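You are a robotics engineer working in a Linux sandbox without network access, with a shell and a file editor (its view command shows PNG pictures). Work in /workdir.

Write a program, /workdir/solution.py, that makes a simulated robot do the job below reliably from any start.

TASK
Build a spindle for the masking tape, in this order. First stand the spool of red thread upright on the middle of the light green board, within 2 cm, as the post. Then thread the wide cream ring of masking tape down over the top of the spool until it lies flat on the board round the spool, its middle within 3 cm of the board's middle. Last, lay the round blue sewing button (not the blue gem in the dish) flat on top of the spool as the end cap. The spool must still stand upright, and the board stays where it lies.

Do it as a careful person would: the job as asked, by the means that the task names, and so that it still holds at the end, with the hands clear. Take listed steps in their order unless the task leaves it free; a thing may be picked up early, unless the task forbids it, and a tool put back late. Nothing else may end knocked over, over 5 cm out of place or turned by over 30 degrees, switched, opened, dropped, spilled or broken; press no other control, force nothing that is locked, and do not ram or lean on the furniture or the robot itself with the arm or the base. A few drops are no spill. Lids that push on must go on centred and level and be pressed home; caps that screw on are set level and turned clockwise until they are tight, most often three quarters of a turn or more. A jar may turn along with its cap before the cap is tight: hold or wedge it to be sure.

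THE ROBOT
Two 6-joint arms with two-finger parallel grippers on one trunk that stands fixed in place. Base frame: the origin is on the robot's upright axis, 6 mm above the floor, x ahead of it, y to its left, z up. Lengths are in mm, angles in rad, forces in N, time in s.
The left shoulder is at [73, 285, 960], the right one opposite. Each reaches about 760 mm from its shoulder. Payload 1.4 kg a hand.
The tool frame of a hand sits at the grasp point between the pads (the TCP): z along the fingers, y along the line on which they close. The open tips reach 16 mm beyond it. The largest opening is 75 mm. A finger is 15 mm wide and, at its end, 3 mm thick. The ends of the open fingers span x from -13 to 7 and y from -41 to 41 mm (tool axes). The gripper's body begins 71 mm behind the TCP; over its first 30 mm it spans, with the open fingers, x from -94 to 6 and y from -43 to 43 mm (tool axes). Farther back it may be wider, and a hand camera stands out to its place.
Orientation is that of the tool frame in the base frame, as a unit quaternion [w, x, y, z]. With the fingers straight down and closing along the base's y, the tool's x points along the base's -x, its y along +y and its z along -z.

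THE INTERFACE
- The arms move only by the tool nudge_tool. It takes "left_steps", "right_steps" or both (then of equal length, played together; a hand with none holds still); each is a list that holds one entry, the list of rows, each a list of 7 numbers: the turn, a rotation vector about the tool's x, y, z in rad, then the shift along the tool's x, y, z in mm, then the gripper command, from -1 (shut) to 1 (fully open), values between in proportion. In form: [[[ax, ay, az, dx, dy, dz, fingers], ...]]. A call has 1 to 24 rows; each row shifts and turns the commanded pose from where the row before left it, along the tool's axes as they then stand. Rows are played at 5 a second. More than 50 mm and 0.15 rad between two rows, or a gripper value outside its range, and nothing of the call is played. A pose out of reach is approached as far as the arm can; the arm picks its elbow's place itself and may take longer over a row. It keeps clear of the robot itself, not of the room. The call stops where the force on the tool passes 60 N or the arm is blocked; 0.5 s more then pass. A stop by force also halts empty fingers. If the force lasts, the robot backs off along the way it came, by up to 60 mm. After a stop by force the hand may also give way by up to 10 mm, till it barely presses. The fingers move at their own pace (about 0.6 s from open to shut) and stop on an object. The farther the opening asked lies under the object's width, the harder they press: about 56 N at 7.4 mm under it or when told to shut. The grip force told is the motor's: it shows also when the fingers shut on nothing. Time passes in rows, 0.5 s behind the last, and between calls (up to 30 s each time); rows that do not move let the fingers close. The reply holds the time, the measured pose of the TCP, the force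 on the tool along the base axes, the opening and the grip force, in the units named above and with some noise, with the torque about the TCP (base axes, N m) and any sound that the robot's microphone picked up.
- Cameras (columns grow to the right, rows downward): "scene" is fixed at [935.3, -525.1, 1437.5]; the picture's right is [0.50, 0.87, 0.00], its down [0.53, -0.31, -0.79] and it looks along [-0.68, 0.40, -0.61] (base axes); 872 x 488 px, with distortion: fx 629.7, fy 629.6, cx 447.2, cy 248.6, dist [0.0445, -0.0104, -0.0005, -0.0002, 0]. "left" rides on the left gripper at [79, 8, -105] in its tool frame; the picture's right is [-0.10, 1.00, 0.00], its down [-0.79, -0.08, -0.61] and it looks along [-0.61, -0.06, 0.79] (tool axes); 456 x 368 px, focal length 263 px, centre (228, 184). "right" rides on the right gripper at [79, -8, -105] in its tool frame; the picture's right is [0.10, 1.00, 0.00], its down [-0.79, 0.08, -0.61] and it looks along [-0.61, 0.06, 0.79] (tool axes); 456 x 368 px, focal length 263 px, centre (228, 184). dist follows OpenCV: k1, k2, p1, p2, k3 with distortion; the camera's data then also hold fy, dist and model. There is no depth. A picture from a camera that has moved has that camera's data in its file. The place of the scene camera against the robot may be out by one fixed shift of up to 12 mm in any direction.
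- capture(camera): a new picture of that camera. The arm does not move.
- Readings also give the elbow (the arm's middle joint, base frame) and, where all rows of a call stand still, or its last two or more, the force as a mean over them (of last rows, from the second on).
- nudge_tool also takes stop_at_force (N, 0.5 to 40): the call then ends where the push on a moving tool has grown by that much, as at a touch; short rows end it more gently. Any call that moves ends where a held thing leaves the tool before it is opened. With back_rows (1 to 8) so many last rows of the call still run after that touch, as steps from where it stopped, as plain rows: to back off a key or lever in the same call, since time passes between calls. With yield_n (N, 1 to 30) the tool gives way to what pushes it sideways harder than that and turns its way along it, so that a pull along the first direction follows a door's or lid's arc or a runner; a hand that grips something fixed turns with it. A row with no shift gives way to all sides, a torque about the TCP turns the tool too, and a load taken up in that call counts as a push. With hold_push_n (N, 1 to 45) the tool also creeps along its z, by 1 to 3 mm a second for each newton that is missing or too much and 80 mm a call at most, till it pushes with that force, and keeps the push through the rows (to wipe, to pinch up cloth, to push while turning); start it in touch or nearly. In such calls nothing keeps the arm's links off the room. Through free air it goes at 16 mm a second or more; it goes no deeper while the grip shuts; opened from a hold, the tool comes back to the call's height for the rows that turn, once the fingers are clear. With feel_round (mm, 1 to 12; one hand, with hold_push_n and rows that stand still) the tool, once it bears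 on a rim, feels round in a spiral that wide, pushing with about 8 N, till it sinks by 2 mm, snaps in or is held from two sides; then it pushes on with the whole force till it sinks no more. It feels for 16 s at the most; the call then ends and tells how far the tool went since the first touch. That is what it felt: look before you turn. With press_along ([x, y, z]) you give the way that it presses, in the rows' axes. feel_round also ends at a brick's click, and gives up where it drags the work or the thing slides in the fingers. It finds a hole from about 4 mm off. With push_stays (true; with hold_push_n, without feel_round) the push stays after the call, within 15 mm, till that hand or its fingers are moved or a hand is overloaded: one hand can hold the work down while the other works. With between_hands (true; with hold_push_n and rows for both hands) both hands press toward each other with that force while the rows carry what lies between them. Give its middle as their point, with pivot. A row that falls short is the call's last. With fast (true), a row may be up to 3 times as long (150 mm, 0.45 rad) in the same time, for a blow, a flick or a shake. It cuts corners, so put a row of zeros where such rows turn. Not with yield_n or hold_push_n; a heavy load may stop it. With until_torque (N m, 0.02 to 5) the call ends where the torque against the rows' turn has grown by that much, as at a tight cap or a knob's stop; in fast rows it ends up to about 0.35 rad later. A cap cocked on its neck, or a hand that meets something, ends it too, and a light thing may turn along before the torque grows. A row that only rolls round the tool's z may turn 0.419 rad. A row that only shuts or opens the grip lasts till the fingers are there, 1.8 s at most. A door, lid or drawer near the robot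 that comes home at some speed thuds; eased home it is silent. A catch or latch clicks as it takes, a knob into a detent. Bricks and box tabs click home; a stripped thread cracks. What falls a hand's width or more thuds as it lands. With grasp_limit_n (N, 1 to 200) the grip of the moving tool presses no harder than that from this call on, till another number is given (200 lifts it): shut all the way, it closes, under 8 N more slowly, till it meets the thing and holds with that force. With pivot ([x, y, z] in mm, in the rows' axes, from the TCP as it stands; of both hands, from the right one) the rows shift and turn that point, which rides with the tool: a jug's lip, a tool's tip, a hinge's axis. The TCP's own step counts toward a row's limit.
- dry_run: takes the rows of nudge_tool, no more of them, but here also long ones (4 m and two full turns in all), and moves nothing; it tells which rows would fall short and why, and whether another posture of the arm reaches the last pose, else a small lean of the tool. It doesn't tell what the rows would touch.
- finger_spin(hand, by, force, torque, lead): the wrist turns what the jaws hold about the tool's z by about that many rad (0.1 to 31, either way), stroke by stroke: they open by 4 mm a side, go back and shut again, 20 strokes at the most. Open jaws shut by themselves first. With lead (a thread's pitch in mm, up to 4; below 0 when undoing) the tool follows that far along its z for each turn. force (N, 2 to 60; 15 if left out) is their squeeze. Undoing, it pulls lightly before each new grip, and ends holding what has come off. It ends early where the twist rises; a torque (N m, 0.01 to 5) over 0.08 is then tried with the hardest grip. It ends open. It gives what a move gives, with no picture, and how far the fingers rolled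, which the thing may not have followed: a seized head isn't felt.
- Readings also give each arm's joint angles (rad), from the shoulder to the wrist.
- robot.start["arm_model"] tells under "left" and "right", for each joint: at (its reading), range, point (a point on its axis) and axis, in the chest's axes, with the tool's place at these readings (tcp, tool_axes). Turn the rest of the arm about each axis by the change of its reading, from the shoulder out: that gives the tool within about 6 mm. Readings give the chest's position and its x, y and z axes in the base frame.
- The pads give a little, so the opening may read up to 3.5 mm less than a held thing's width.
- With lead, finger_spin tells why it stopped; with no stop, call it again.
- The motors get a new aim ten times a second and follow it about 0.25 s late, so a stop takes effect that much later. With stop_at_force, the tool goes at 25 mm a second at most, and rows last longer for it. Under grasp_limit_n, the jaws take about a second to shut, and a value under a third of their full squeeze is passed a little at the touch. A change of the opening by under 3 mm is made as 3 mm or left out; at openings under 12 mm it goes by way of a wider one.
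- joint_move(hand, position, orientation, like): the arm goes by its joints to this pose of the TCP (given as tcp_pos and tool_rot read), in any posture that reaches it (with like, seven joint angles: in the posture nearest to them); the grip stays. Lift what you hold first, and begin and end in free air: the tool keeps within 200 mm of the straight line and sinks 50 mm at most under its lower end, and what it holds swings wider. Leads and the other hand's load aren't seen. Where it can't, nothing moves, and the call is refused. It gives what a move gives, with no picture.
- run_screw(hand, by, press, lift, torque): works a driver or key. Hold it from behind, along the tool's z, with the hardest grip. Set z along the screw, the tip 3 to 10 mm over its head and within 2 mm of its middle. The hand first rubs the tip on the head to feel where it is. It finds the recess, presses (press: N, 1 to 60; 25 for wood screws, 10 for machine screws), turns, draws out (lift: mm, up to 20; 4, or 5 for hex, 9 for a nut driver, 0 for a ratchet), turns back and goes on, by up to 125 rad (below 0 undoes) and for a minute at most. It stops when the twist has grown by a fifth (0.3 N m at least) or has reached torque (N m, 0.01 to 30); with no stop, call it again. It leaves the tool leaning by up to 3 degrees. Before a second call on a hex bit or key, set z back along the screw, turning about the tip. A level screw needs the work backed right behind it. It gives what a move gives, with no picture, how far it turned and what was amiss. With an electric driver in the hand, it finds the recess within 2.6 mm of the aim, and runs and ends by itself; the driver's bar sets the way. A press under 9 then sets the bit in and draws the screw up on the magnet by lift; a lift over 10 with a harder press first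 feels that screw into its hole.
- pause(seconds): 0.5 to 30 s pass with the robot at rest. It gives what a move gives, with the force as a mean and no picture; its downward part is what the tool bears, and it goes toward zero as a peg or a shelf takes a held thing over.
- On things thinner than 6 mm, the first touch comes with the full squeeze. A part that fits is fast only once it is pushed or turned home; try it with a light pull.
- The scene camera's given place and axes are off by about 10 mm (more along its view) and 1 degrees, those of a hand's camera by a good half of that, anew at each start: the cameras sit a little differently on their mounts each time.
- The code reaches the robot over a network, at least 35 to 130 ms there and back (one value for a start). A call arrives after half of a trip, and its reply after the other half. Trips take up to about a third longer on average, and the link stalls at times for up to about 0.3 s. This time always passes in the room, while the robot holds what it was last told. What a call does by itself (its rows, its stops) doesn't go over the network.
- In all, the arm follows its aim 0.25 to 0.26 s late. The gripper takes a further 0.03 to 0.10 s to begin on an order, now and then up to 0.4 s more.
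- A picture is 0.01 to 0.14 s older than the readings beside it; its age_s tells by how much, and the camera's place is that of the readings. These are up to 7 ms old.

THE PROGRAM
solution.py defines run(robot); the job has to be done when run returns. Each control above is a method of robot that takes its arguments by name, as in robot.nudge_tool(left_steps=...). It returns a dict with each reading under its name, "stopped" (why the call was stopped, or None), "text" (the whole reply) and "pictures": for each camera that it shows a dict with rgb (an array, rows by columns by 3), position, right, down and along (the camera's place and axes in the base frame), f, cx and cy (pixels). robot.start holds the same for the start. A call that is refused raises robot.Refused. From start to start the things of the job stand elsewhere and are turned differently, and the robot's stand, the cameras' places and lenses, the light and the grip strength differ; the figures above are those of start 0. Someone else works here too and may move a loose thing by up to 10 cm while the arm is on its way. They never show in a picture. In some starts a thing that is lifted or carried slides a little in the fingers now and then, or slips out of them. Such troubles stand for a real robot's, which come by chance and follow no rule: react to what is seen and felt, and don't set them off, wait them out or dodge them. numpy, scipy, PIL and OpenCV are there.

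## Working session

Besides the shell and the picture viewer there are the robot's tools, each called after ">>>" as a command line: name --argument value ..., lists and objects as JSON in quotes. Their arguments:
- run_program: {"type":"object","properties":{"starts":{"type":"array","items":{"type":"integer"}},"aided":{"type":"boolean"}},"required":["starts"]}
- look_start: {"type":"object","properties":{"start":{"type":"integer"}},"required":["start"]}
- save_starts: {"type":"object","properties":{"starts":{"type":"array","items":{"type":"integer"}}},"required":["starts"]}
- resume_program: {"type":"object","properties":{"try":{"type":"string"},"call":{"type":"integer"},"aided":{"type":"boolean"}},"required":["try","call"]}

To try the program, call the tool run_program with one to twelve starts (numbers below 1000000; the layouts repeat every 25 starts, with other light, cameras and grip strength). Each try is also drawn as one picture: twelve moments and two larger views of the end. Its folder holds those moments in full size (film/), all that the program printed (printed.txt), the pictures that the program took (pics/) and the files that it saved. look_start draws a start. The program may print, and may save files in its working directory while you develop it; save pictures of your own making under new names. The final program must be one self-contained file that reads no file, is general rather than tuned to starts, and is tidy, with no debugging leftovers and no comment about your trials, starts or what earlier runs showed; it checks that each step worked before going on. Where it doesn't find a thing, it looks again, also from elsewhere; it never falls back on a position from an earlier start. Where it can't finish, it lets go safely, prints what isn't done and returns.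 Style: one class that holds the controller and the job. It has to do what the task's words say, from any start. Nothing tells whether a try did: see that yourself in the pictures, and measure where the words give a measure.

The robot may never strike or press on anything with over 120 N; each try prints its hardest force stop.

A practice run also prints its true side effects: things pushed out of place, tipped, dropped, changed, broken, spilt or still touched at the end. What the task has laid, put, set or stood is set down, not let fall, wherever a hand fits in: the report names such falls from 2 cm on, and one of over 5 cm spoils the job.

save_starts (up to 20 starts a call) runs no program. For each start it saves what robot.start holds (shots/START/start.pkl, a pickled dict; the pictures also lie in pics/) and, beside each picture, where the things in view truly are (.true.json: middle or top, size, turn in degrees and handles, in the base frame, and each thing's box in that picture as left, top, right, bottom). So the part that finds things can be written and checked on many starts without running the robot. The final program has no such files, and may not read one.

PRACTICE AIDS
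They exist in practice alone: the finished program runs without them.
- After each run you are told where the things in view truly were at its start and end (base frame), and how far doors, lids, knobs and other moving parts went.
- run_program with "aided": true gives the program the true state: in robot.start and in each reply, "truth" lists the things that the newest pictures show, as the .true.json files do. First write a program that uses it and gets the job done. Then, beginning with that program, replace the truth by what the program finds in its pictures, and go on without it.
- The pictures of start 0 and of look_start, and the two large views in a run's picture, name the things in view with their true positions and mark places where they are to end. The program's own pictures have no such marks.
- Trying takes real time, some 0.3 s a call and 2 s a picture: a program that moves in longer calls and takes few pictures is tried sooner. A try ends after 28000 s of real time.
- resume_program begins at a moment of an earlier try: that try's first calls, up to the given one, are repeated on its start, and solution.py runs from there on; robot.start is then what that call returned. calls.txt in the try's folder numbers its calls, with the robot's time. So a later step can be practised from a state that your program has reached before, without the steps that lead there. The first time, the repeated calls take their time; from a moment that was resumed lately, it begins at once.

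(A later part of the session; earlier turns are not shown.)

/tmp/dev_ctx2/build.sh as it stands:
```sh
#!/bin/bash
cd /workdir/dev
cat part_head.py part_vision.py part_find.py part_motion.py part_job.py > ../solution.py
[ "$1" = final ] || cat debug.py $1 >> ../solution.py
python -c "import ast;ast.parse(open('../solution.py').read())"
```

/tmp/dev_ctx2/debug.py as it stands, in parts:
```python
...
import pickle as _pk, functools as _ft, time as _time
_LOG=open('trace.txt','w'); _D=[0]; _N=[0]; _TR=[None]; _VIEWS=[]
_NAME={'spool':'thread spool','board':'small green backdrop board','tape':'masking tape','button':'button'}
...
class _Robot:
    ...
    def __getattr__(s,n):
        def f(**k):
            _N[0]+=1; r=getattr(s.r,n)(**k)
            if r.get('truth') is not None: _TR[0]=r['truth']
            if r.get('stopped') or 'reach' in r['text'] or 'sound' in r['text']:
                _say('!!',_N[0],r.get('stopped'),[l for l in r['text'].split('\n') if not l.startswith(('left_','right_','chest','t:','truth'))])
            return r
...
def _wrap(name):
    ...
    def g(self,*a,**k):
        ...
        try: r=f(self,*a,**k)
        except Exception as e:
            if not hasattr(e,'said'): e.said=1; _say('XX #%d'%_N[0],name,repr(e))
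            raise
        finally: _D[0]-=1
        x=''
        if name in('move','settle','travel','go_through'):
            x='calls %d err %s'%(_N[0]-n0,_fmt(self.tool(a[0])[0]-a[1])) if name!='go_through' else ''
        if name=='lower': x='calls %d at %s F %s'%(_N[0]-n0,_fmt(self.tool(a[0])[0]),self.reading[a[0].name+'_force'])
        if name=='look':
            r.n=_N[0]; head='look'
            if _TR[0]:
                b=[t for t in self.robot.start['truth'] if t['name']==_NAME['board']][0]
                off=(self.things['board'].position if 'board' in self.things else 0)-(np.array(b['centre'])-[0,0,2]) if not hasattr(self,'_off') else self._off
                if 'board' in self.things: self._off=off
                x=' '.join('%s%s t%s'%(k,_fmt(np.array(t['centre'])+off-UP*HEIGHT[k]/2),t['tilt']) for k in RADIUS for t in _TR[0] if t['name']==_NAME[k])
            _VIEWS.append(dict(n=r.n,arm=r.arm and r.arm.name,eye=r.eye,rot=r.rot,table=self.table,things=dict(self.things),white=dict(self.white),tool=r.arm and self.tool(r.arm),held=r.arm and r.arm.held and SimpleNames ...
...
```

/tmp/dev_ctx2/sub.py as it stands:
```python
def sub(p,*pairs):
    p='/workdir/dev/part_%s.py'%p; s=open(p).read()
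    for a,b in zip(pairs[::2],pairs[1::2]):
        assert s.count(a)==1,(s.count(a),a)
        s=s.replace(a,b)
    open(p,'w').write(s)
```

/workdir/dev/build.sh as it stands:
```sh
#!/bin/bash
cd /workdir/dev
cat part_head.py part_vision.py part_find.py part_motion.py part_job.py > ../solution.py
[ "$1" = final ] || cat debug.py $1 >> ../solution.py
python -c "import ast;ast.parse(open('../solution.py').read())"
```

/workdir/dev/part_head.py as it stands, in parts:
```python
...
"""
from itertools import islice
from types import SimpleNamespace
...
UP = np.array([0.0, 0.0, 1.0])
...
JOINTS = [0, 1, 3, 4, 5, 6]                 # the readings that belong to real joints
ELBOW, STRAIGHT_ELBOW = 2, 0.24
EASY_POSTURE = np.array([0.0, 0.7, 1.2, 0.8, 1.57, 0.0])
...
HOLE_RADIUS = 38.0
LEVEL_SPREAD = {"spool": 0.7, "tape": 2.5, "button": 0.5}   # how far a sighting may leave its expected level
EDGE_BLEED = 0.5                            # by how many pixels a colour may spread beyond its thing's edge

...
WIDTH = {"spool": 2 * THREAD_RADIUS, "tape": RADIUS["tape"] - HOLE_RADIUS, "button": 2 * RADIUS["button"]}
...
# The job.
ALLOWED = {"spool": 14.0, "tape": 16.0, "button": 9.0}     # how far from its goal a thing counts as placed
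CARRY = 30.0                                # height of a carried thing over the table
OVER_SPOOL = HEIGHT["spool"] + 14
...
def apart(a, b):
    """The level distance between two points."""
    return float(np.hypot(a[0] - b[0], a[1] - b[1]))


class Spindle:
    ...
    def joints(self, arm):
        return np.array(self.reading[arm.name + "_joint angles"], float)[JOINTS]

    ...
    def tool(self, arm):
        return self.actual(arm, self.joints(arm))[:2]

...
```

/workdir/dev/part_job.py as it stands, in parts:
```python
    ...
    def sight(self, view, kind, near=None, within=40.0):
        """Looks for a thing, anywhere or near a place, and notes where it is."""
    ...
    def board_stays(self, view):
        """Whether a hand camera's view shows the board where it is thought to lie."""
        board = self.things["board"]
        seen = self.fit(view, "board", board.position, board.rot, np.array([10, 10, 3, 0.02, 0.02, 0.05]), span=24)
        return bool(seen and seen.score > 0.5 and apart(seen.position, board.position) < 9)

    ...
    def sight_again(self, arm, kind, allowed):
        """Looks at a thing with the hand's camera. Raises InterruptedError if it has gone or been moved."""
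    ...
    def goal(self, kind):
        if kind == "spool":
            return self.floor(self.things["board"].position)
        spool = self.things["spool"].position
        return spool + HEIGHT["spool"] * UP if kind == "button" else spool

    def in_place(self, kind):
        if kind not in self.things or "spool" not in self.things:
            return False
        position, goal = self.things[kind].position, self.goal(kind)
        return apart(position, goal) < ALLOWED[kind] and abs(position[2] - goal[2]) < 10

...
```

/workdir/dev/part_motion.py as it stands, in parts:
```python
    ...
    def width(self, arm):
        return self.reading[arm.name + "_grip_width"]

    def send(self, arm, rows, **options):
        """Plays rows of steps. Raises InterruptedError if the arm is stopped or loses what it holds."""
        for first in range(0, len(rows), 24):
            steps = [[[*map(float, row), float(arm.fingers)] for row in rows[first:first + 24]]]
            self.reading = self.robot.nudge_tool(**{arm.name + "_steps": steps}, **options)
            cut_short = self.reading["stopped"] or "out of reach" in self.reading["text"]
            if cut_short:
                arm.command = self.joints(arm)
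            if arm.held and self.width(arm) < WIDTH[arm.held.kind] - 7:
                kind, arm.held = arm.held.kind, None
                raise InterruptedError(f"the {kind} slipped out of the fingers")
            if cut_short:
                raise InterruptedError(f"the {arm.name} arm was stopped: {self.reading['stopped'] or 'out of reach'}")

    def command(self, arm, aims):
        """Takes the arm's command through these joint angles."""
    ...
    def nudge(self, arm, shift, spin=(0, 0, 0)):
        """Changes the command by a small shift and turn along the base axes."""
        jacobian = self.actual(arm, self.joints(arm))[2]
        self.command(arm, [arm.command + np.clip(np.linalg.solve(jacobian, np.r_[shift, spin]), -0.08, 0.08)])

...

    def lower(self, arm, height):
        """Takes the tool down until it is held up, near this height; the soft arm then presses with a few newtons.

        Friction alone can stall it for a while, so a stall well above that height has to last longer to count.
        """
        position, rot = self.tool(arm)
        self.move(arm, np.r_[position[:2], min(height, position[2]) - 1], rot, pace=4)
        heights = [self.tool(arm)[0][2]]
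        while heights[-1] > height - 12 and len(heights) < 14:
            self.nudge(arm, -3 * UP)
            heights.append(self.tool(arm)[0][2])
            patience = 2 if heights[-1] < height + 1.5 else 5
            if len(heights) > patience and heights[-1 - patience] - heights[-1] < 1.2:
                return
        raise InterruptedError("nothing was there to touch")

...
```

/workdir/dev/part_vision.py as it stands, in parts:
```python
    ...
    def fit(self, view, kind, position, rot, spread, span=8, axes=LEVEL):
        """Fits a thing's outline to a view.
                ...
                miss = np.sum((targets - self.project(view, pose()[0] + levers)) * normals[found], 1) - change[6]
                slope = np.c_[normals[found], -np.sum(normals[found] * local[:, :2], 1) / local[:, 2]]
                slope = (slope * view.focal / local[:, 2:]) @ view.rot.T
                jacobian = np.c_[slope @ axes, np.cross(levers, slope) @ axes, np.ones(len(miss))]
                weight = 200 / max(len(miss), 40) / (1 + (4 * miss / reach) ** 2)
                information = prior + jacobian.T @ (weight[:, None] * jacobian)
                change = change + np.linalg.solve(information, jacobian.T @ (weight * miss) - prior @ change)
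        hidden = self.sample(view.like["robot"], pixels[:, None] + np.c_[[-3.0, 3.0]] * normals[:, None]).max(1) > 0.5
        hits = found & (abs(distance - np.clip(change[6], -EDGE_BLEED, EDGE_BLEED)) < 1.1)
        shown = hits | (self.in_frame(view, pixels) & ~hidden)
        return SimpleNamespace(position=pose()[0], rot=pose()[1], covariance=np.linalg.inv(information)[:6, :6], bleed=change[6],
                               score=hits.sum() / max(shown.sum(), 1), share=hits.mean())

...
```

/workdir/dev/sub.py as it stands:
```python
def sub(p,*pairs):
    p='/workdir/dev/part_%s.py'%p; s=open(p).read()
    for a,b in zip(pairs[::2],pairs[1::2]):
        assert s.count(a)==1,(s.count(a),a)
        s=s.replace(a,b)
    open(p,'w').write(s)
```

```bash
cd /workdir/dev && cat part_job.py
```

```text
    # ------------------------------------------------------------------ knowing where things are

    def floor(self, position):
        """The point on the board or the table under a position."""
        board = self.things["board"]
        on_board = np.all(abs((position - board.position) @ board.rot)[:2] < BOARD_HALF)
        return np.r_[position[:2], self.table + HEIGHT["board"] * on_board]

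    def sight(self, view, kind, near=None, within=40.0):
        """Looks for a thing, anywhere or near a place, and notes where it is."""
        if near is None:
            places = [self.floor(place) for place in self.guesses(view, kind, self.table)]
        else:
            places = [near] + [place if apart(place, near) < 25 else self.floor(place)
                               for place in self.guesses(view, kind, near[2]) if apart(place, near) < within]
        refuted = [] if view.arm else self.refuted[kind]
        fits = [self.fit(view, kind, place, LEVEL, np.array([30, 30, LEVEL_SPREAD[kind], 0, 0, 0])) for place in places
                if min(apart(place, arm.points[0]) for arm in self.arms) < FARTHEST
                and all(apart(place, wrong) > 25 for wrong in refuted)]
        fits = [seen for seen in fits if seen and seen.score > 0.6 and seen.share > 0.4]
        if not fits:
            return None
        self.things[kind] = max(fits, key=lambda seen: seen.share)
        return self.things[kind]

    def scene_views(self):
        """The scene camera's view as it is, and then with the arms drawn back to two places."""
        yield self.look()
        for outward in (0.0, 0.9):
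            for arm in self.arms:
                self.park(arm, outward)
            yield self.look()

    def survey(self):
        """Finds the board, and with it the table, and notes the other things that the same view shows."""
        for view in self.scene_views():
            board = self.find_board(view)
            if board:
                break
        else:
            raise RuntimeError("the green board is nowhere to be seen")
        if self.table is None:
            self.white["scene"], self.table = view.grey, board.position[2]
        board.position = self.cast(view, self.project(view, board.position), self.table)
        board.rot = turn_onto(board.rot[:, 2], UP) @ board.rot
        self.things["board"] = board
        for kind in RADIUS.keys() - self.things.keys():
            self.sight(view, kind)

    def search(self, kind):
        """Looks for a thing with the scene camera, and then over the table with the hand cameras."""
        if any(self.sight(view, kind) for view in self.scene_views()):
            return
        middle = self.floor(self.things["board"].position)
        for arm in self.arms:
            self.calibrate(arm)
            inward = -np.sign(arm.points[0][1])
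            targets = [middle] + [self.floor(arm.points[0] + turn(UP * inward * bearing) @ [radius, 0, 0])
                                  for radius, bearings in ((470, (0.5, 0.05, -0.4)), (650, (-0.3, 0.1, 0.5)))
                                  for bearing in bearings]
            if any(self.sight(self.view_from(arm, target, 300), kind) for target in targets):
                return
        raise RuntimeError(f"the {kind} is nowhere to be seen")

    def calibrate(self, arm):
        """Learns the arm's errors from views of the board, unless they are known."""
        for _ in range(3):
            if arm.calibrated:
                return
            board, sightings, tips, misfit = self.things["board"], [], [], np.inf
            self.set_opening(arm, FULL_OPENING)
            for distance, twist, lean in CALIBRATION_VIEWS:
                view = self.view_from(arm, board.position, distance, twist, lean)
                self.white.setdefault(arm.name, view.grey)
                seen = self.fit(view, "board", board.position, board.rot, np.repeat([40, 0.1], 3), span=48)
                tips += filter(None, [self.fingertips(view)])
                if seen and seen.score > 0.7 and seen.share > 0.3:
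                    sightings.append((view, seen))
                    arm.errors, misfit = self.solve_errors(arm, sightings, tips, board)
            arm.calibrated = len(sightings) >= 3 and len(tips) > 0 and misfit < 100
            if not arm.calibrated:
                arm.errors = np.zeros_like(arm.errors)
                self.park(arm)
                self.survey()
            arm.low[ELBOW] = STRAIGHT_ELBOW + 0.15 + max(-0.05, -arm.errors[ELBOW])
        if not arm.calibrated:
            raise RuntimeError(f"the {arm.name} hand's camera does not find the board")

    def board_stays(self, view):
        """Whether a hand camera's view shows the board where it is thought to lie."""
        board = self.things["board"]
        seen = self.fit(view, "board", board.position, board.rot, np.array([10, 10, 3, 0.02, 0.02, 0.05]), span=24)
        return bool(seen and seen.score > 0.5 and apart(seen.position, board.position) < 9)

    def inspect(self, arm, kinds):
        """Looks at the board's middle, if need be from several sides, and notes which of the things are there."""
        for kind in kinds:
            self.things.pop(kind, None)
        for twist in (0.0, 0.6, -0.6):
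            view = self.view_from(arm, self.goal("spool") + 20 * UP, 230, twist, lean=0.1)
            if twist == 0 and not self.board_stays(view):
                self.park(arm)
                self.survey()
            for kind in kinds:
                if kind not in self.things and (kind == "spool" or "spool" in self.things):
                    self.sight(view, kind, self.goal(kind))
                if kind not in self.things:
                    self.sight(view, kind, self.goal("spool"), within=130)
            if all(kind in self.things for kind in kinds):
                return

    # ------------------------------------------------------------------ picking and placing

    @staticmethod
    def hold(kind, pitch, side):
        """Where a thing's underside is in the tool frame when it is gripped; a ring hangs to one side."""
        up = np.array([-np.sin(pitch), 0.0, -np.cos(pitch)])
        if kind == "spool":
            return np.array([0.0, 0.0, 6.0]) - 27 * up
        if kind == "tape":
            return np.array([-3.0, side * (RADIUS[kind] + HOLE_RADIUS) / 2, -3.0]) - HEIGHT[kind] * up
        inward = np.array([np.cos(pitch), 0.0, -np.sin(pitch)])
        return TIP + np.interp(pitch, [0, 0.2, 0.7], [-5.0, -3.5, -0.5]) * inward

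    def stance(self, arm, kind, place, pitch, side):
        """A tool pose, in reach and with room for the hand, that holds a thing at place; or None."""
        hold = self.hold(kind, pitch, side)
        for twist in TWISTS:
            rot = self.attitude(arm, place - self.attitude(arm, place, pitch, twist) @ hold, pitch, twist)
            position = place - rot @ hold
            if ((position + rot @ CAMERA)[2] - CAMERA_RADIUS < place[2] + 8
                    or not all(self.reaches(arm, position + height * UP, rot) for height in (0, OVER_SPOOL if kind == "tape" else 20))):
                return None
            if self.headroom(arm, position, rot, LETTING_GO[kind], margin=2, ignore=kind) > -1:
                return position, rot
        return None

    def plan(self, kind, place, goal):
        """The arm, pitch and side that take a thing from place to goal most steeply, with reach to spare; or None."""
        options = []
        for arm in self.arms:
            side = np.sign(self.bearing(arm, place) - self.bearing(arm, goal)) or 1.0
            serving = (pitch for pitch in PITCHES
                       if all(self.stance(arm, kind, end, pitch, side) for end in (place, goal)))
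            pitches = list(islice(serving, 5))
            if pitches:
                options.append((arm, np.median(pitches), side))
        return min(options, key=lambda option: option[1], default=None)

    def sight_again(self, arm, kind, allowed):
        """Looks at a thing with the hand's camera. Raises InterruptedError if it has gone or been moved."""
        expected = self.things.pop(kind).position
        seen = self.sight(self.look(arm), kind, expected, within=140)
        if not seen:
            self.refuted[kind].append(expected)
        if not seen or apart(seen.position, expected) > allowed:
            raise InterruptedError(f"the {kind} is not where it was")
        return seen.position

    def pick(self, arm, kind, pitch, side):
        """Closes in on a thing, looking at it on the way and last of all between the fingers, and lifts it."""
        place, hold = self.things[kind].position, self.hold(kind, pitch, side)
        self.rise(arm, 90)
        self.set_opening(arm, OPENING[kind])
        for back, allowed in ((120, 50), (50, 12)):
            stance = self.stance(arm, kind, place, pitch, side)
            if not stance:
                raise InterruptedError(f"the {kind} needs another grip")
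            position, rot = stance
            self.travel(arm, position - back * rot[:, 2], rot, clearance=10, pace=30 if back > 50 else 12)
            place = self.sight_again(arm, kind, allowed)
        self.move(arm, place - rot @ hold - 30 * rot[:, 2] + 6 * UP, rot, tolerance=4)
        if kind == "button":                # so thin that the fingertips have to rest on what it lies on
            self.move(arm, place - rot @ hold + 6 * UP, rot, tolerance=2.5)
            self.lower(arm, (place - rot @ hold)[2])
            position, axes = self.tool(arm)
            self.things[kind].position[2] = (position + axes @ hold)[2]
        else:
            self.move(arm, place - rot @ hold, rot, tolerance=2.5)
        level = self.things[kind].position[2]
        for tried in range(5):
            place = self.things[kind].position = np.r_[self.sight_again(arm, kind, 12)[:2], level]
            position, axes = self.tool(arm)
            off = place - position - axes @ hold
            if np.all(abs(off @ np.c_[np.cross(axes[:, 1], UP), axes[:, 1], UP]) < np.add(AIM[kind], tried / 4)):
                break
            self.settle(arm, position + off - 0.5 * UP, axes, 0.75 * AIM[kind][0])
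        else:
            raise InterruptedError(f"the fingers do not come to rest beside the {kind}")
        if not -6 < self.grip(arm, SQUEEZE[kind]) - WIDTH[kind] < 8:
            raise InterruptedError(f"the fingers missed the {kind}")
        inside = (self.things.pop(kind).position - position) @ axes
        arm.held = SimpleNamespace(kind=kind, position=np.r_[inside[0], hold[1], inside[2]], rot=axes.T,
                                   pitch=pitch, side=side, origin=place)
        threaded = "spool" in self.things and apart(self.things["spool"].position, place) < HOLE_RADIUS
        self.move(arm, position + (OVER_SPOOL if threaded else CARRY) * UP, axes)
        self.check_held(arm)

    def check_held(self, arm):
        """Sees how the thing sits in the fingers now, and returns the view."""
        view, held = self.look(arm), arm.held
        position, rot = self.tool(arm)
        seen = self.fit(view, held.kind, position + rot @ held.position, rot @ held.rot, PLAY[held.kind], 16, rot)
        if seen and seen.score > 0.5:
            held.position, held.rot = (seen.position - position) @ rot, rot.T @ seen.rot
        return view

    def carrying(self, arm, place):
        """The tool pose that has the held thing level enough, with its underside at place."""
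        held = arm.held
        rot = self.attitude(arm, place - self.attitude(arm, place, held.pitch) @ held.position, held.pitch)
        levelling = turn_vector(turn_onto(rot @ held.rot[:, 2], UP))
        lean = np.linalg.norm(levelling) + 1e-9
        for angle in np.linspace(np.clip(lean - LEAN[held.kind], 0, 0.25), 0, 4):
            axes = turn(levelling * angle / lean) @ rot
            if self.reaches(arm, place - axes @ held.position, axes):
                break
        return place - axes @ held.position, axes

    def carry(self, arm, place):
        self.travel(arm, *self.carrying(arm, place), clearance=16, pace=18)
        return self.check_held(arm)

    def set_down(self, arm, place):
        """Lowers the held thing straight down until it bears on place, and lets go."""
        self.move(arm, *self.carrying(arm, place + 10 * UP), tolerance=4)
        self.check_held(arm)
        self.settle(arm, *self.carrying(arm, place + 10 * UP), tolerance=3)
        self.lower(arm, self.carrying(arm, place)[0][2])
        self.nudge(arm, 6 * UP)
        self.let_go(arm, place)

    def let_go(self, arm, place):
        kind, arm.held = arm.held.kind, None
        self.things[kind] = SimpleNamespace(position=place, rot=LEVEL)
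        self.set_opening(arm, LETTING_GO[kind])
        position, rot = self.tool(arm)
        self.move(arm, position - 45 * rot[:, 2] + 8 * UP, rot)

    def put_aside(self, arm, place):
        self.carry(arm, place + CARRY * UP)
        self.set_down(arm, place)

    def stand_spool(self, arm):
        if not self.board_stays(self.carry(arm, self.goal("spool") + (CARRY - 4) * UP)):
            del self.things["board"]
            raise InterruptedError("the board is not where it was")
        self.set_down(arm, self.goal("spool"))

    def check_spool(self, view):
        """Notes where exactly the spool stands. Raises InterruptedError if it is not there any more."""
        if not self.sight(view, "spool", self.floor(self.things.pop("spool").position), within=12):
            raise InterruptedError("the spool is not where it was")

    def thread_tape(self, arm):
        spool, base = self.things["spool"].position, arm.points[0]
        beside = base + turn(UP * arm.held.side * 115 / apart(spool, base)) @ (spool - base)
        self.check_spool(self.carry(arm, beside + (CARRY - 4) * UP))
        self.move(arm, *self.carrying(arm, beside + OVER_SPOOL * UP), tolerance=4)
        # Off centre, the ring leaves more room for the finger inside it.
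        place = self.goal("tape") - 5 * arm.held.side * self.tool(arm)[1][:, 1] * [1, 1, 0]
        self.move(arm, *self.carrying(arm, place + OVER_SPOOL * UP), tolerance=5, pace=14)
        self.set_down(arm, place)

    def lay_button(self, arm):
        view = self.carry(arm, self.goal("button") + 16 * UP)
        for gap in (7.0, 2.5, 2.5, 2.5, 2.5, 2.5):
            self.check_spool(view)
            position, rot = self.tool(arm)
            off = position + rot @ arm.held.position - self.goal("button")
            if np.hypot(*off[:2]) < 3.5 and off[2] < 4.5:
                return self.let_go(arm, self.goal("button"))
            self.move(arm, *self.carrying(arm, self.goal("button") + gap * UP), tolerance=1.8, pace=4)
            view = self.check_held(arm)
        raise InterruptedError("the button does not come to rest over the spool")

    # ------------------------------------------------------------------ the job

    def goal(self, kind):
        if kind == "spool":
            return self.floor(self.things["board"].position)
        spool = self.things["spool"].position
        return spool + HEIGHT["spool"] * UP if kind == "button" else spool

    def in_place(self, kind):
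        if kind not in self.things or "spool" not in self.things:
            return False
        position, goal = self.things[kind].position, self.goal(kind)
        return apart(position, goal) < ALLOWED[kind] and abs(position[2] - goal[2]) < 10

    def spare_places(self, kind):
        """Free places on the board's ends where a thing can wait."""
        board = self.things["board"]
        offsets = [(93, 0)] if kind == "tape" else [(115, 45), (115, -45)]
        places = [self.floor(board.position + board.rot @ [end * x, y, 0]) for end in (-1, 1) for x, y in offsets]
        return [place for place in places
                if all(apart(place, self.things[other].position) > RADIUS[kind] + RADIUS[other] + 5
                       for other in RADIUS.keys() & self.things.keys() - {kind})]

    def transfer(self, kind, aside=False):
        """One attempt to bring a thing to its goal, or aside; by way of the other arm if neither reaches both."""
        if kind not in self.things:
            self.search(kind)
        place = self.things[kind].position
        plan, spare = None if aside else self.plan(kind, place, self.goal(kind)), None
        for option in self.spare_places(kind):
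            if not plan and (aside or self.plan(kind, option, self.goal(kind))):
                plan, spare = self.plan(kind, place, option), option
        if not plan:
            raise RuntimeError(f"the {kind} is out of reach")
        arm, pitch, side = plan
        placed = [other for other in RADIUS if other != kind and self.in_place(other)]
        if not arm.calibrated:
            self.calibrate(arm)
            if placed:
                self.inspect(arm, placed)
            return
        for other in self.arms:
            if other is not arm:
                self.park(other)
        self.pick(arm, kind, pitch, side)
        if spare is not None:
            self.put_aside(arm, spare)
            return
        {"spool": self.stand_spool, "tape": self.thread_tape, "button": self.lay_button}[kind](arm)
        self.inspect(arm, placed + [kind])

    def free_hands(self):
        """Puts back what a hand still holds, and draws empty fingers away from the table."""
        for arm in self.arms:
            if arm.held:
                self.put_aside(arm, arm.held.origin)
            elif self.tool(arm)[0][2] < self.table + 100:
                self.set_opening(arm, max(self.width(arm) + 6, 30) if self.width(arm) < 68 else FULL_OPENING)
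                self.rise(arm, 110)

    def run(self):
        trouble = None
        try:
            for _ in range(ATTEMPTS):
                try:
                    if self.table:
                        self.free_hands()
                    if "board" not in self.things:
                        self.survey()
                    kind = next((kind for kind in RADIUS if not self.in_place(kind)), None)
                    if not kind:
                        break
                    self.transfer(kind)
                except InterruptedError as setback:
                    print("Trying again:", setback)
        except RuntimeError as error:
            trouble = error
        for arm in self.arms:
            self.park(arm)
        missing = [kind for kind in RADIUS if not self.in_place(kind)]
        print(f"Not done: {', '.join(missing)} ({trouble or 'too many attempts'})" if missing else "The spindle is built.")


def run(robot):
    Spindle(robot).run()
```

```bash
cd /workdir/dev && cp -r /workdir/dev /tmp/dev_ctx3 && python - <<'EOF'
exec(open('sub.py').read())
sub('head',
'''LEVEL_SPREAD = {"spool": 0.7, "tape": 2.5, "button": 0.5}   # how far a sighting may leave its expected level
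''','''LEVEL_SPREAD, LEVEL_SLOPE = 1.5, 0.015      # how far a thing may seem off its level: on the board, and per mm from it
''',
'''ALLOWED = {"spool": 14.0, "tape": 16.0, "button": 9.0}     # how far from its goal a thing counts as placed
''','''ALLOWED = {"spool": 11.0, "tape": 14.0, "button": 8.0}     # how far from its goal a thing counts as placed
ALLOWED_ONCE_BUILT_ON = 16.0
''',
'''ELBOW, STRAIGHT_ELBOW = 2, 0.24''','''ELBOW, WRIST, STRAIGHT_ELBOW = 2, 3, 0.24''')
sub('vision',
'''covariance=np.linalg.inv(information)[:6, :6], bleed=change[6],
''','''covariance=np.linalg.inv(information)[:6, :6],
''',
'''np.clip(change[6], -EDGE_BLEED, EDGE_BLEED)) < 1.1)''','''np.clip(change[6], -0.8, 0.8)) < 1.1)''')
sub('motion',
'''            cut_short = self.reading["stopped"] or "out of reach" in self.reading["text"]
            if cut_short:
                arm.command = self.joints(arm)
            if arm.held and self.width(arm) < WIDTH[arm.held.kind] - 7:
                kind, arm.held = arm.held.kind, None
                raise InterruptedError(f"the {kind} slipped out of the fingers")
            if cut_short:
                raise InterruptedError(f"the {arm.name} arm was stopped: {self.reading['stopped'] or 'out of reach'}")
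''','''            stopped, short = self.reading["stopped"], "out of reach" in self.reading["text"]
            if short:
                self.relax(arm)
            if stopped or short:
                arm.command = self.joints(arm)
            if arm.held and self.width(arm) < WIDTH[arm.held.kind] - 7:
                kind, arm.held = arm.held.kind, None
                raise InterruptedError(f"the {kind} slipped out of the fingers")
            if stopped or short and np.any(rows):
                raise InterruptedError(f"the {arm.name} arm was stopped: {stopped or 'out of reach'}")

    def relax(self, arm):
        """Makes the pose that the arm has got to its command."""
        position, orientation, angles = (list(self.reading[f"{arm.name}_{key}"])
                                         for key in ("tcp_pos", "tool_rot", "joint angles"))
        with suppress(self.robot.Refused):
            self.reading = self.robot.joint_move(hand=arm.name, position=position, orientation=orientation, like=angles)
''',
'''    def lower(self, arm, height):
        """Takes the tool down until it is held up, near this height; the soft arm then presses with a few newtons.

        Friction alone can stall it for a while, so a stall well above that height has to last longer to count.
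        """
''','''    def lower(self, arm, height, patience=2):
        """Takes the tool down until it is held up, near this height; the soft arm then presses with a few newtons.

        A touch bends the wrist or stalls the tool. Friction alone can stall it too, so a stall well above that
        height has to last for patience nudges to count.
        """
''',
'''            self.nudge(arm, -3 * UP)
            heights.append(self.tool(arm)[0][2])
            patience = 2 if heights[-1] < height + 1.5 else 5
            if len(heights) > patience and heights[-1 - patience] - heights[-1] < 1.2:
                return
''','''            bent = (arm.command - self.joints(arm) - arm.lags[0])[WRIST] > 0.014
            count = 2 if heights[-1] < height + 1.5 else patience
            if bent or len(heights) > count and heights[-1 - count] - heights[-1] < 1.2:
                return
            self.nudge(arm, (position - self.tool(arm)[0]) * [0.5, 0.5, 0] - 3 * UP)
            heights.append(self.tool(arm)[0][2])
''')
sub('head','from itertools import islice','from contextlib import suppress\nfrom itertools import islice')
sub('job',
'''    def sight(self, view, kind, near=None, within=40.0):
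        """Looks for a thing, anywhere or near a place, and notes where it is."""
''','''    def sight(self, view, kind, near=None, within=40.0, touched=False):
        """Looks for a thing, anywhere or near a place, and notes where it is; touched if its level has been felt."""
        def spread(place):
            level = 0.5 if touched else LEVEL_SPREAD + LEVEL_SLOPE * apart(place, self.things["board"].position)
            return np.array([30, 30, level, 0, 0, 0])

''',
'''np.array([30, 30, LEVEL_SPREAD[kind], 0, 0, 0])) for place in places''','''spread(place)) for place in places''',
'''        """Whether a hand camera's view shows the board where it is thought to lie."""
        board = self.things["board"]
        seen = self.fit(view, "board", board.position, board.rot, np.array([10, 10, 3, 0.02, 0.02, 0.05]), span=24)
        return bool(seen and seen.score > 0.5 and apart(seen.position, board.position) < 9)
''','''        """Whether a hand camera's view shows the board where it is thought to lie; if so, trues the view by it."""
        board = self.things["board"]
        seen = self.fit(view, "board", board.position, board.rot, np.array([10, 10, 3, 0.02, 0.02, 0.05]), span=24)
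        if not seen or seen.score < 0.5 or apart(seen.position, board.position) > 9:
            return False
        change = board.rot @ seen.rot.T
        view.eye, view.rot = board.position + change @ (view.eye - seen.position), change @ view.rot
        return True
''',
'''            if twist == 0 and not self.board_stays(view):''','''            if not self.board_stays(view) and twist == 0:''',
'''    def sight_again(self, arm, kind, allowed):''','''    def sight_again(self, arm, kind, allowed, touched=False):''',
'''expected, within=140)''','''expected, 140, touched)''',
'''            self.lower(arm, (place - rot @ hold)[2])''','''            self.lower(arm, (place - rot @ hold)[2], patience=5)''',
'''        level = self.things[kind].position[2]
        for tried in range(5):
            place = self.things[kind].position = np.r_[self.sight_again(arm, kind, 12)[:2], level]
''','''        level = self.things[kind].position[2]
        for tried in range(5):
            place = self.sight_again(arm, kind, 12, touched=kind == "button")
            if kind == "button":
                place[2] = level
''',
'''        self.nudge(arm, 6 * UP)
        self.let_go''','''        self.nudge(arm, 4 * UP)
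        self.let_go''',
'''        return apart(position, goal) < ALLOWED[kind] and abs(position[2] - goal[2]) < 10
''','''        allowed = ALLOWED_ONCE_BUILT_ON if kind == "spool" and self.in_place("tape") else ALLOWED[kind]
        return apart(position, goal) < allowed and abs(position[2] - goal[2]) < 10
''')
EOF
sed -i "s/if name=='lower': x='calls %d at %s F %s'%(_N\[0\]-n0,_fmt(self.tool(a\[0\])\[0\]),self.reading\[a\[0\].name+'_force'\])/if name=='lower': x='calls %d at %s F %s lag %s'%(_N[0]-n0,_fmt(self.tool(a[0])[0]),self.reading[a[0].name+'_force'],_fmt(a[0].command-self.joints(a[0])))/" debug.py
python - <<'EOF'
s=open('/workdir/dev/debug.py').read()
s=s.replace("""            if r.get('stopped') or""","""            if n=='nudge_tool':
                h='left' if 'left_steps' in k else 'right'
                print(_N[0],'t%.1f'%r['t'],h,len(k[h+'_steps'][0]),'g%.2f'%k[h+'_steps'][0][-1][-1],r[h+'_tcp_pos'],'w',r[h+'_grip_width'],'ff',r[h+'_finger_force'],'F',r[h+'_force'],file=_CALLS,flush=True)
            if r.get('stopped') or""")
s=s.replace("_LOG=open('trace.txt','w');","_LOG=open('trace.txt','w'); _CALLS=open('moves.txt','w');")
open('/workdir/dev/debug.py','w').write(s)
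EOF
./build.sh && grep -n "lower" debug.py | cut -c1-200
```

```text
49:        if name=='lower': x='calls %d at %s F %s lag %s'%(_N[0]-n0,_fmt(self.tool(a[0])[0]),self.reading[a[0].name+'_force'],_fmt(a[0].command-self.joints(a[0])))
71:for _n in _BIG+('plan','look','fit','sight','move','settle','travel','lower','grip','check_held','solve_errors','let_go','board_stays'):
```

>>> run_program --starts '[0,1,3,4,9,12,14,27,32,33,36,38]' --aided true

```text
start 0: the program ran to its end; ended at 182 s after 140 calls; force stops 0; side effects: none; picture: runs/013_start0/film.png
truly, at the start (base frame, mm): thread spool middle [489.0, -284.0, 795.0], turned -103.0 degrees; small green backdrop board middle [415.0, -32.0, 776.0], turned 91.0 degrees; masking tape middle [388.0, -383.0, 786.0], turned -162.0 degrees; button middle [399.0, 258.0, 776.0], turned -50.0 degrees; spoon middle [635.0, -27.0, 783.0], turned -86.0 degrees
truly, at the end (base frame, mm): thread spool middle [419.0, -32.0, 799.0], turned -68.0 degrees; small green backdrop board middle [415.0, -32.0, 776.0], turned 91.0 degrees; masking tape middle [415.0, -29.0, 790.0], turned -112.0 degrees; button middle [419.0, -33.0, 823.0], turned -89.0 degrees; water bead pouch middle [708.0, -320.0, 780.0]
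truly, parts that move: kitchen scale tare button slides from 0 (shut) to 2 (open) mm: -0 at the start, -0 to -0 on the way, -0 at the end
The spindle is built.
calls 140 real 179

start 1: the program ran to its end; ended at 187 s after 145 calls; force stops 0; side effects: none; picture: runs/013_start1/film.png
truly, at the start (base frame, mm): thread spool middle [601.0, -379.0, 798.0], turned -166.0 degrees; small green backdrop board middle [491.0, -23.0, 779.0], turned -93.0 degrees; masking tape middle [435.0, -271.0, 789.0], turned -38.0 degrees; button middle [531.0, 270.0, 778.0], turned -13.0 degrees
truly, at the end (base frame, mm): thread spool middle [497.0, -20.0, 802.0], turned -125.0 degrees; small green backdrop board middle [491.0, -23.0, 779.0], turned -93.0 degrees; masking tape middle [494.0, -17.0, 793.0], turned -13.0 degrees; button middle [496.0, -20.0, 825.0], turned -50.0 degrees
truly, parts that move: rubber roll turns from 0 (shut) to 360 (open) degrees: 0 at the start, 0 to 0 on the way, 0 at the end; kitchen scale tare button slides from 0 (shut) to 2 (open) mm: -0 at the start, -0 to -0 on the way, -0 at the end
Trying again: the fingers missed the button
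The spindle is built.
calls 145 real 187

start 3: the program ran to its end; ended at 240 s after 189 calls; force stops 0; side effects: none; picture: runs/013_start3/film.png
truly, at the start (base frame, mm): thread spool middle [669.0, -220.0, 804.0], turned 30.0 degrees; small green backdrop board middle [582.0, 36.0, 784.0], turned -121.0 degrees; masking tape middle [551.0, -293.0, 795.0], turned 41.0 degrees; button middle [517.0, 297.0, 784.0], turned 70.0 degrees
truly, at the end (base frame, mm): thread spool middle [590.0, 36.0, 808.0], turned 55.0 degrees; small green backdrop board middle [582.0, 36.0, 784.0], turned -121.0 degrees; masking tape middle [591.0, 44.0, 799.0], turned 77.0 degrees; button middle [595.0, 35.0, 831.0], turned 0.0 degrees
truly, parts that move: rubber roll turns from 0 (shut) to 360 (open) degrees: 0 at the start, 0 to 0 on the way, 0 at the end; kitchen scale tare button slides from 0 (shut) to 2 (open) mm: -0 at the start, -0 to -0 on the way, -0 at the end
Trying again: the fingers missed the button
The spindle is built.
calls 189 real 230

start 4: the program ran to its end; ended at 156 s after 116 calls; force stops 0; side effects: none; picture: runs/013_start4/film.png
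truly, at the start (base frame, mm): thread spool middle [705.0, -81.0, 792.0], turned 138.0 degrees; small green backdrop board middle [450.0, 51.0, 773.0], turned 125.0 degrees; masking tape middle [529.0, -316.0, 783.0], turned 89.0 degrees; button middle [384.0, 384.0, 773.0], turned 158.0 degrees; spoon middle [658.0, 70.0, 780.0], turned -76.0 degrees; soaking bowl middle [705.0, 246.0, 800.0], turned -84.0 degrees
truly, at the end (base frame, mm): thread spool middle [449.0, 44.0, 796.0], turned 162.0 degrees; small green backdrop board middle [450.0, 51.0, 773.0], turned 125.0 degrees; masking tape middle [446.0, 46.0, 787.0], turned 133.0 degrees; button middle [450.0, 44.0, 820.0], turned 108.0 degrees; soaking bowl middle [705.0, 246.0, 800.0], turned -84.0 degrees
truly, parts that move: rubber roll turns from 0 (shut) to 360 (open) degrees: 0 at the start, 0 to 0 on the way, 0 at the end; kitchen scale tare button slides from 0 (shut) to 2 (open) mm: -0 at the start, -0 to -0 on the way, -0 at the end
The spindle is built.
calls 116 real 164

start 9: the program ran to its end; ended at 192 s after 143 calls; force stops 0; side effects: none; picture: runs/013_start9/film.png
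truly, at the start (base frame, mm): thread spool middle [653.0, -268.0, 803.0], turned 5.0 degrees; small green backdrop board middle [567.0, 23.0, 784.0], turned -107.0 degrees; masking tape middle [517.0, -294.0, 794.0], turned -69.0 degrees; button middle [674.0, 244.0, 783.0], turned 136.0 degrees
truly, at the end (base frame, mm): thread spool middle [573.0, 20.0, 807.0], turned 34.0 degrees; small green backdrop board middle [567.0, 23.0, 784.0], turned -107.0 degrees; masking tape middle [573.0, 23.0, 798.0], turned -34.0 degrees; button middle [574.0, 21.0, 830.0], turned 116.0 degrees
truly, parts that move: rubber roll turns from 0 (shut) to 360 (open) degrees: 0 at the start, 0 to 0 on the way, 0 at the end; kitchen scale tare button slides from 0 (shut) to 2 (open) mm: -0 at the start, -0 to -0 on the way, -0 at the end
Trying again: the fingers missed the button
Trying again: the fingers missed the button
The spindle is built.
calls 143 real 187

start 12: the program ran to its end; ended at 258 s after 206 calls; force stops 0; side effects: none; picture: runs/013_start12/film.png
truly, at the start (base frame, mm): thread spool middle [640.0, -211.0, 811.0], turned 103.0 degrees; small green backdrop board middle [460.0, -8.0, 792.0], turned -102.0 degrees; masking tape middle [519.0, -430.0, 802.0], turned -89.0 degrees; button middle [490.0, 278.0, 792.0], turned 118.0 degrees
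truly, at the end (base frame, mm): thread spool middle [467.0, -7.0, 815.0], turned 129.0 degrees; small green backdrop board middle [460.0, -8.0, 792.0], turned -102.0 degrees; masking tape middle [464.0, -1.0, 806.0], turned -39.0 degrees; button middle [467.0, -7.0, 839.0], turned 101.0 degrees
truly, parts that move: rubber roll turns from 0 (shut) to 360 (open) degrees: 0 at the start, 0 to 0 on the way, 0 at the end; kitchen scale tare button slides from 0 (shut) to 2 (open) mm: -0 at the start, -0 to -0 on the way, -0 at the end
Trying again: the fingers missed the button
Trying again: the button slipped out of the fingers
The spindle is built.
calls 206 real 246

start 14: the program ran to its end; ended at 173 s after 136 calls; force stops 0; side effects: none; picture: runs/013_start14/film.png
truly, at the start (base frame, mm): thread spool middle [717.0, -208.0, 809.0], turned 16.0 degrees; small green backdrop board middle [551.0, 56.0, 790.0], turned 101.0 degrees; masking tape middle [551.0, -229.0, 800.0], turned -108.0 degrees; button middle [496.0, 271.0, 790.0], turned 17.0 degrees
truly, at the end (base frame, mm): thread spool middle [553.0, 55.0, 813.0], turned 44.0 degrees; small green backdrop board middle [551.0, 56.0, 790.0], turned 101.0 degrees; masking tape middle [551.0, 60.0, 804.0], turned -82.0 degrees; button middle [553.0, 52.0, 837.0], turned -3.0 degrees
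truly, parts that move: rubber roll turns from 0 (shut) to 360 (open) degrees: 0 at the start, 0 to 0 on the way, 0 at the end; kitchen scale tare button slides from 0 (shut) to 2 (open) mm: -0 at the start, -0 to -0 on the way, -0 at the end
Trying again: the tape is not where it was
The spindle is built.
calls 136 real 173

start 27: the program ran to its end; ended at 192 s after 155 calls; force stops 0; side effects: none; picture: runs/013_start27/film.png
truly, at the start (base frame, mm): thread spool middle [616.0, -294.0, 798.0], turned -37.0 degrees; small green backdrop board middle [474.0, -9.0, 779.0], turned 82.0 degrees; masking tape middle [445.0, -300.0, 789.0], turned 155.0 degrees; button middle [445.0, 248.0, 778.0], turned 151.0 degrees; spoon middle [618.0, -87.0, 785.0], turned -87.0 degrees
truly, at the end (base frame, mm): thread spool middle [476.0, -11.0, 802.0], turned -4.0 degrees; small green backdrop board middle [474.0, -9.0, 779.0], turned 82.0 degrees; masking tape middle [473.0, -6.0, 793.0], turned -169.0 degrees; button middle [477.0, -12.0, 825.0], turned 117.0 degrees; spoon middle [618.0, -87.0, 785.0], turned -87.0 degrees
truly, parts that move: kitchen scale tare button slides from 0 (shut) to 2 (open) mm: -0 at the start, -0 to -0 on the way, -0 at the end; rubber roll turns from 0 (shut) to 360 (open) degrees: 0 at the start, 0 to 0 on the way, 0 at the end
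Trying again: the button slipped out of the fingers
The spindle is built.
calls 155 real 192

start 32: the program ran to its end; ended at 177 s after 135 calls; force stops 0; side effects: none; picture: runs/013_start32/film.png
truly, at the start (base frame, mm): thread spool middle [632.0, -377.0, 806.0], turned -156.0 degrees; small green backdrop board middle [557.0, -24.0, 787.0], turned -96.0 degrees; masking tape middle [503.0, -264.0, 797.0], turned -1.0 degrees; button middle [573.0, 251.0, 787.0], turned -108.0 degrees
truly, at the end (base frame, mm): thread spool middle [557.0, -26.0, 810.0], turned -119.0 degrees; small green backdrop board middle [557.0, -24.0, 787.0], turned -96.0 degrees; masking tape middle [561.0, -16.0, 801.0], turned 27.0 degrees; button middle [576.0, 246.0, 787.0], turned -110.0 degrees
truly, parts that move: rubber roll turns from 0 (shut) to 360 (open) degrees: 0 at the start, 0 to 0 on the way, 0 at the end; kitchen scale tare button slides from 0 (shut) to 2 (open) mm: -0 at the start, -0 to -0 on the way, -0 at the end
Trying again: the spool is not where it was
Not done: button (the spool is out of reach)
calls 135 real 185

start 33: the program ran to its end; ended at 172 s after 138 calls; force stops 0; side effects: none; picture: runs/013_start33/film.png
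truly, at the start (base frame, mm): thread spool middle [618.0, -230.0, 795.0], turned -49.0 degrees; small green backdrop board middle [514.0, -8.0, 776.0], turned 94.0 degrees; masking tape middle [542.0, -402.0, 786.0], turned 58.0 degrees; button middle [403.0, 117.0, 776.0], turned -114.0 degrees; spoon middle [696.0, -51.0, 783.0], turned -86.0 degrees
truly, at the end (base frame, mm): thread spool middle [519.0, -6.0, 799.0], turned -23.0 degrees; small green backdrop board middle [514.0, -8.0, 776.0], turned 94.0 degrees; masking tape middle [517.0, -6.0, 790.0], turned 107.0 degrees; button middle [517.0, -9.0, 823.0], turned -133.0 degrees
truly, parts that move: rubber roll turns from 0 (shut) to 360 (open) degrees: 0 at the start, 0 to 0 on the way, 0 at the end; kitchen scale tare button slides from 0 (shut) to 2 (open) mm: -0 at the start, -0 to -0 on the way, -0 at the end
The spindle is built.
calls 138 real 180

start 36: the program ran to its end; ended at 161 s after 123 calls; force stops 0; side effects: none; picture: runs/013_start36/film.png
truly, at the start (base frame, mm): thread spool middle [583.0, -101.0, 799.0], turned -8.0 degrees; small green backdrop board middle [468.0, 46.0, 780.0], turned -89.0 degrees; masking tape middle [537.0, -315.0, 790.0], turned 2.0 degrees; button middle [409.0, 305.0, 780.0], turned -12.0 degrees; spoon middle [633.0, 49.0, 787.0], turned -81.0 degrees
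truly, at the end (base frame, mm): thread spool middle [469.0, 45.0, 803.0], turned 9.0 degrees; small green backdrop board middle [468.0, 46.0, 780.0], turned -89.0 degrees; masking tape middle [471.0, 53.0, 794.0], turned 46.0 degrees; button middle [468.0, 46.0, 827.0], turned -43.0 degrees; soaking bowl middle [695.0, 220.0, 807.0], turned -89.0 degrees
truly, parts that move: kitchen scale tare button slides from 0 (shut) to 2 (open) mm: -0 at the start, -0 to -0 on the way, -0 at the end
The spindle is built.
calls 123 real 173

start 38: the program ran to its end; ended at 152 s after 106 calls; force stops 0; side effects: none; picture: runs/013_start38/film.png
truly, at the start (base frame, mm): thread spool middle [571.0, -194.0, 800.0], turned -131.0 degrees; small green backdrop board middle [431.0, 89.0, 780.0], turned 105.0 degrees; masking tape middle [425.0, -274.0, 791.0], turned -123.0 degrees; button middle [353.0, 316.0, 780.0], turned 46.0 degrees; spoon middle [616.0, 52.0, 787.0], turned -80.0 degrees; soaking bowl middle [675.0, 224.0, 808.0], turned -88.0 degrees
truly, at the end (base frame, mm): thread spool middle [438.0, 92.0, 804.0], turned -98.0 degrees; small green backdrop board middle [431.0, 89.0, 780.0], turned 105.0 degrees; masking tape middle [438.0, 99.0, 795.0], turned -84.0 degrees; button middle [437.0, 93.0, 827.0], turned 17.0 degrees; soaking bowl middle [675.0, 224.0, 808.0], turned -88.0 degrees
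truly, parts that move: kitchen scale tare button slides from 0 (shut) to 2 (open) mm: -0 at the start, -0 to -0 on the way, -0 at the end; rubber roll turns from 0 (shut) to 360 (open) degrees: 0 at the start, 0 to 0 on the way, 0 at the end
The spindle is built.
calls 106 real 157
```

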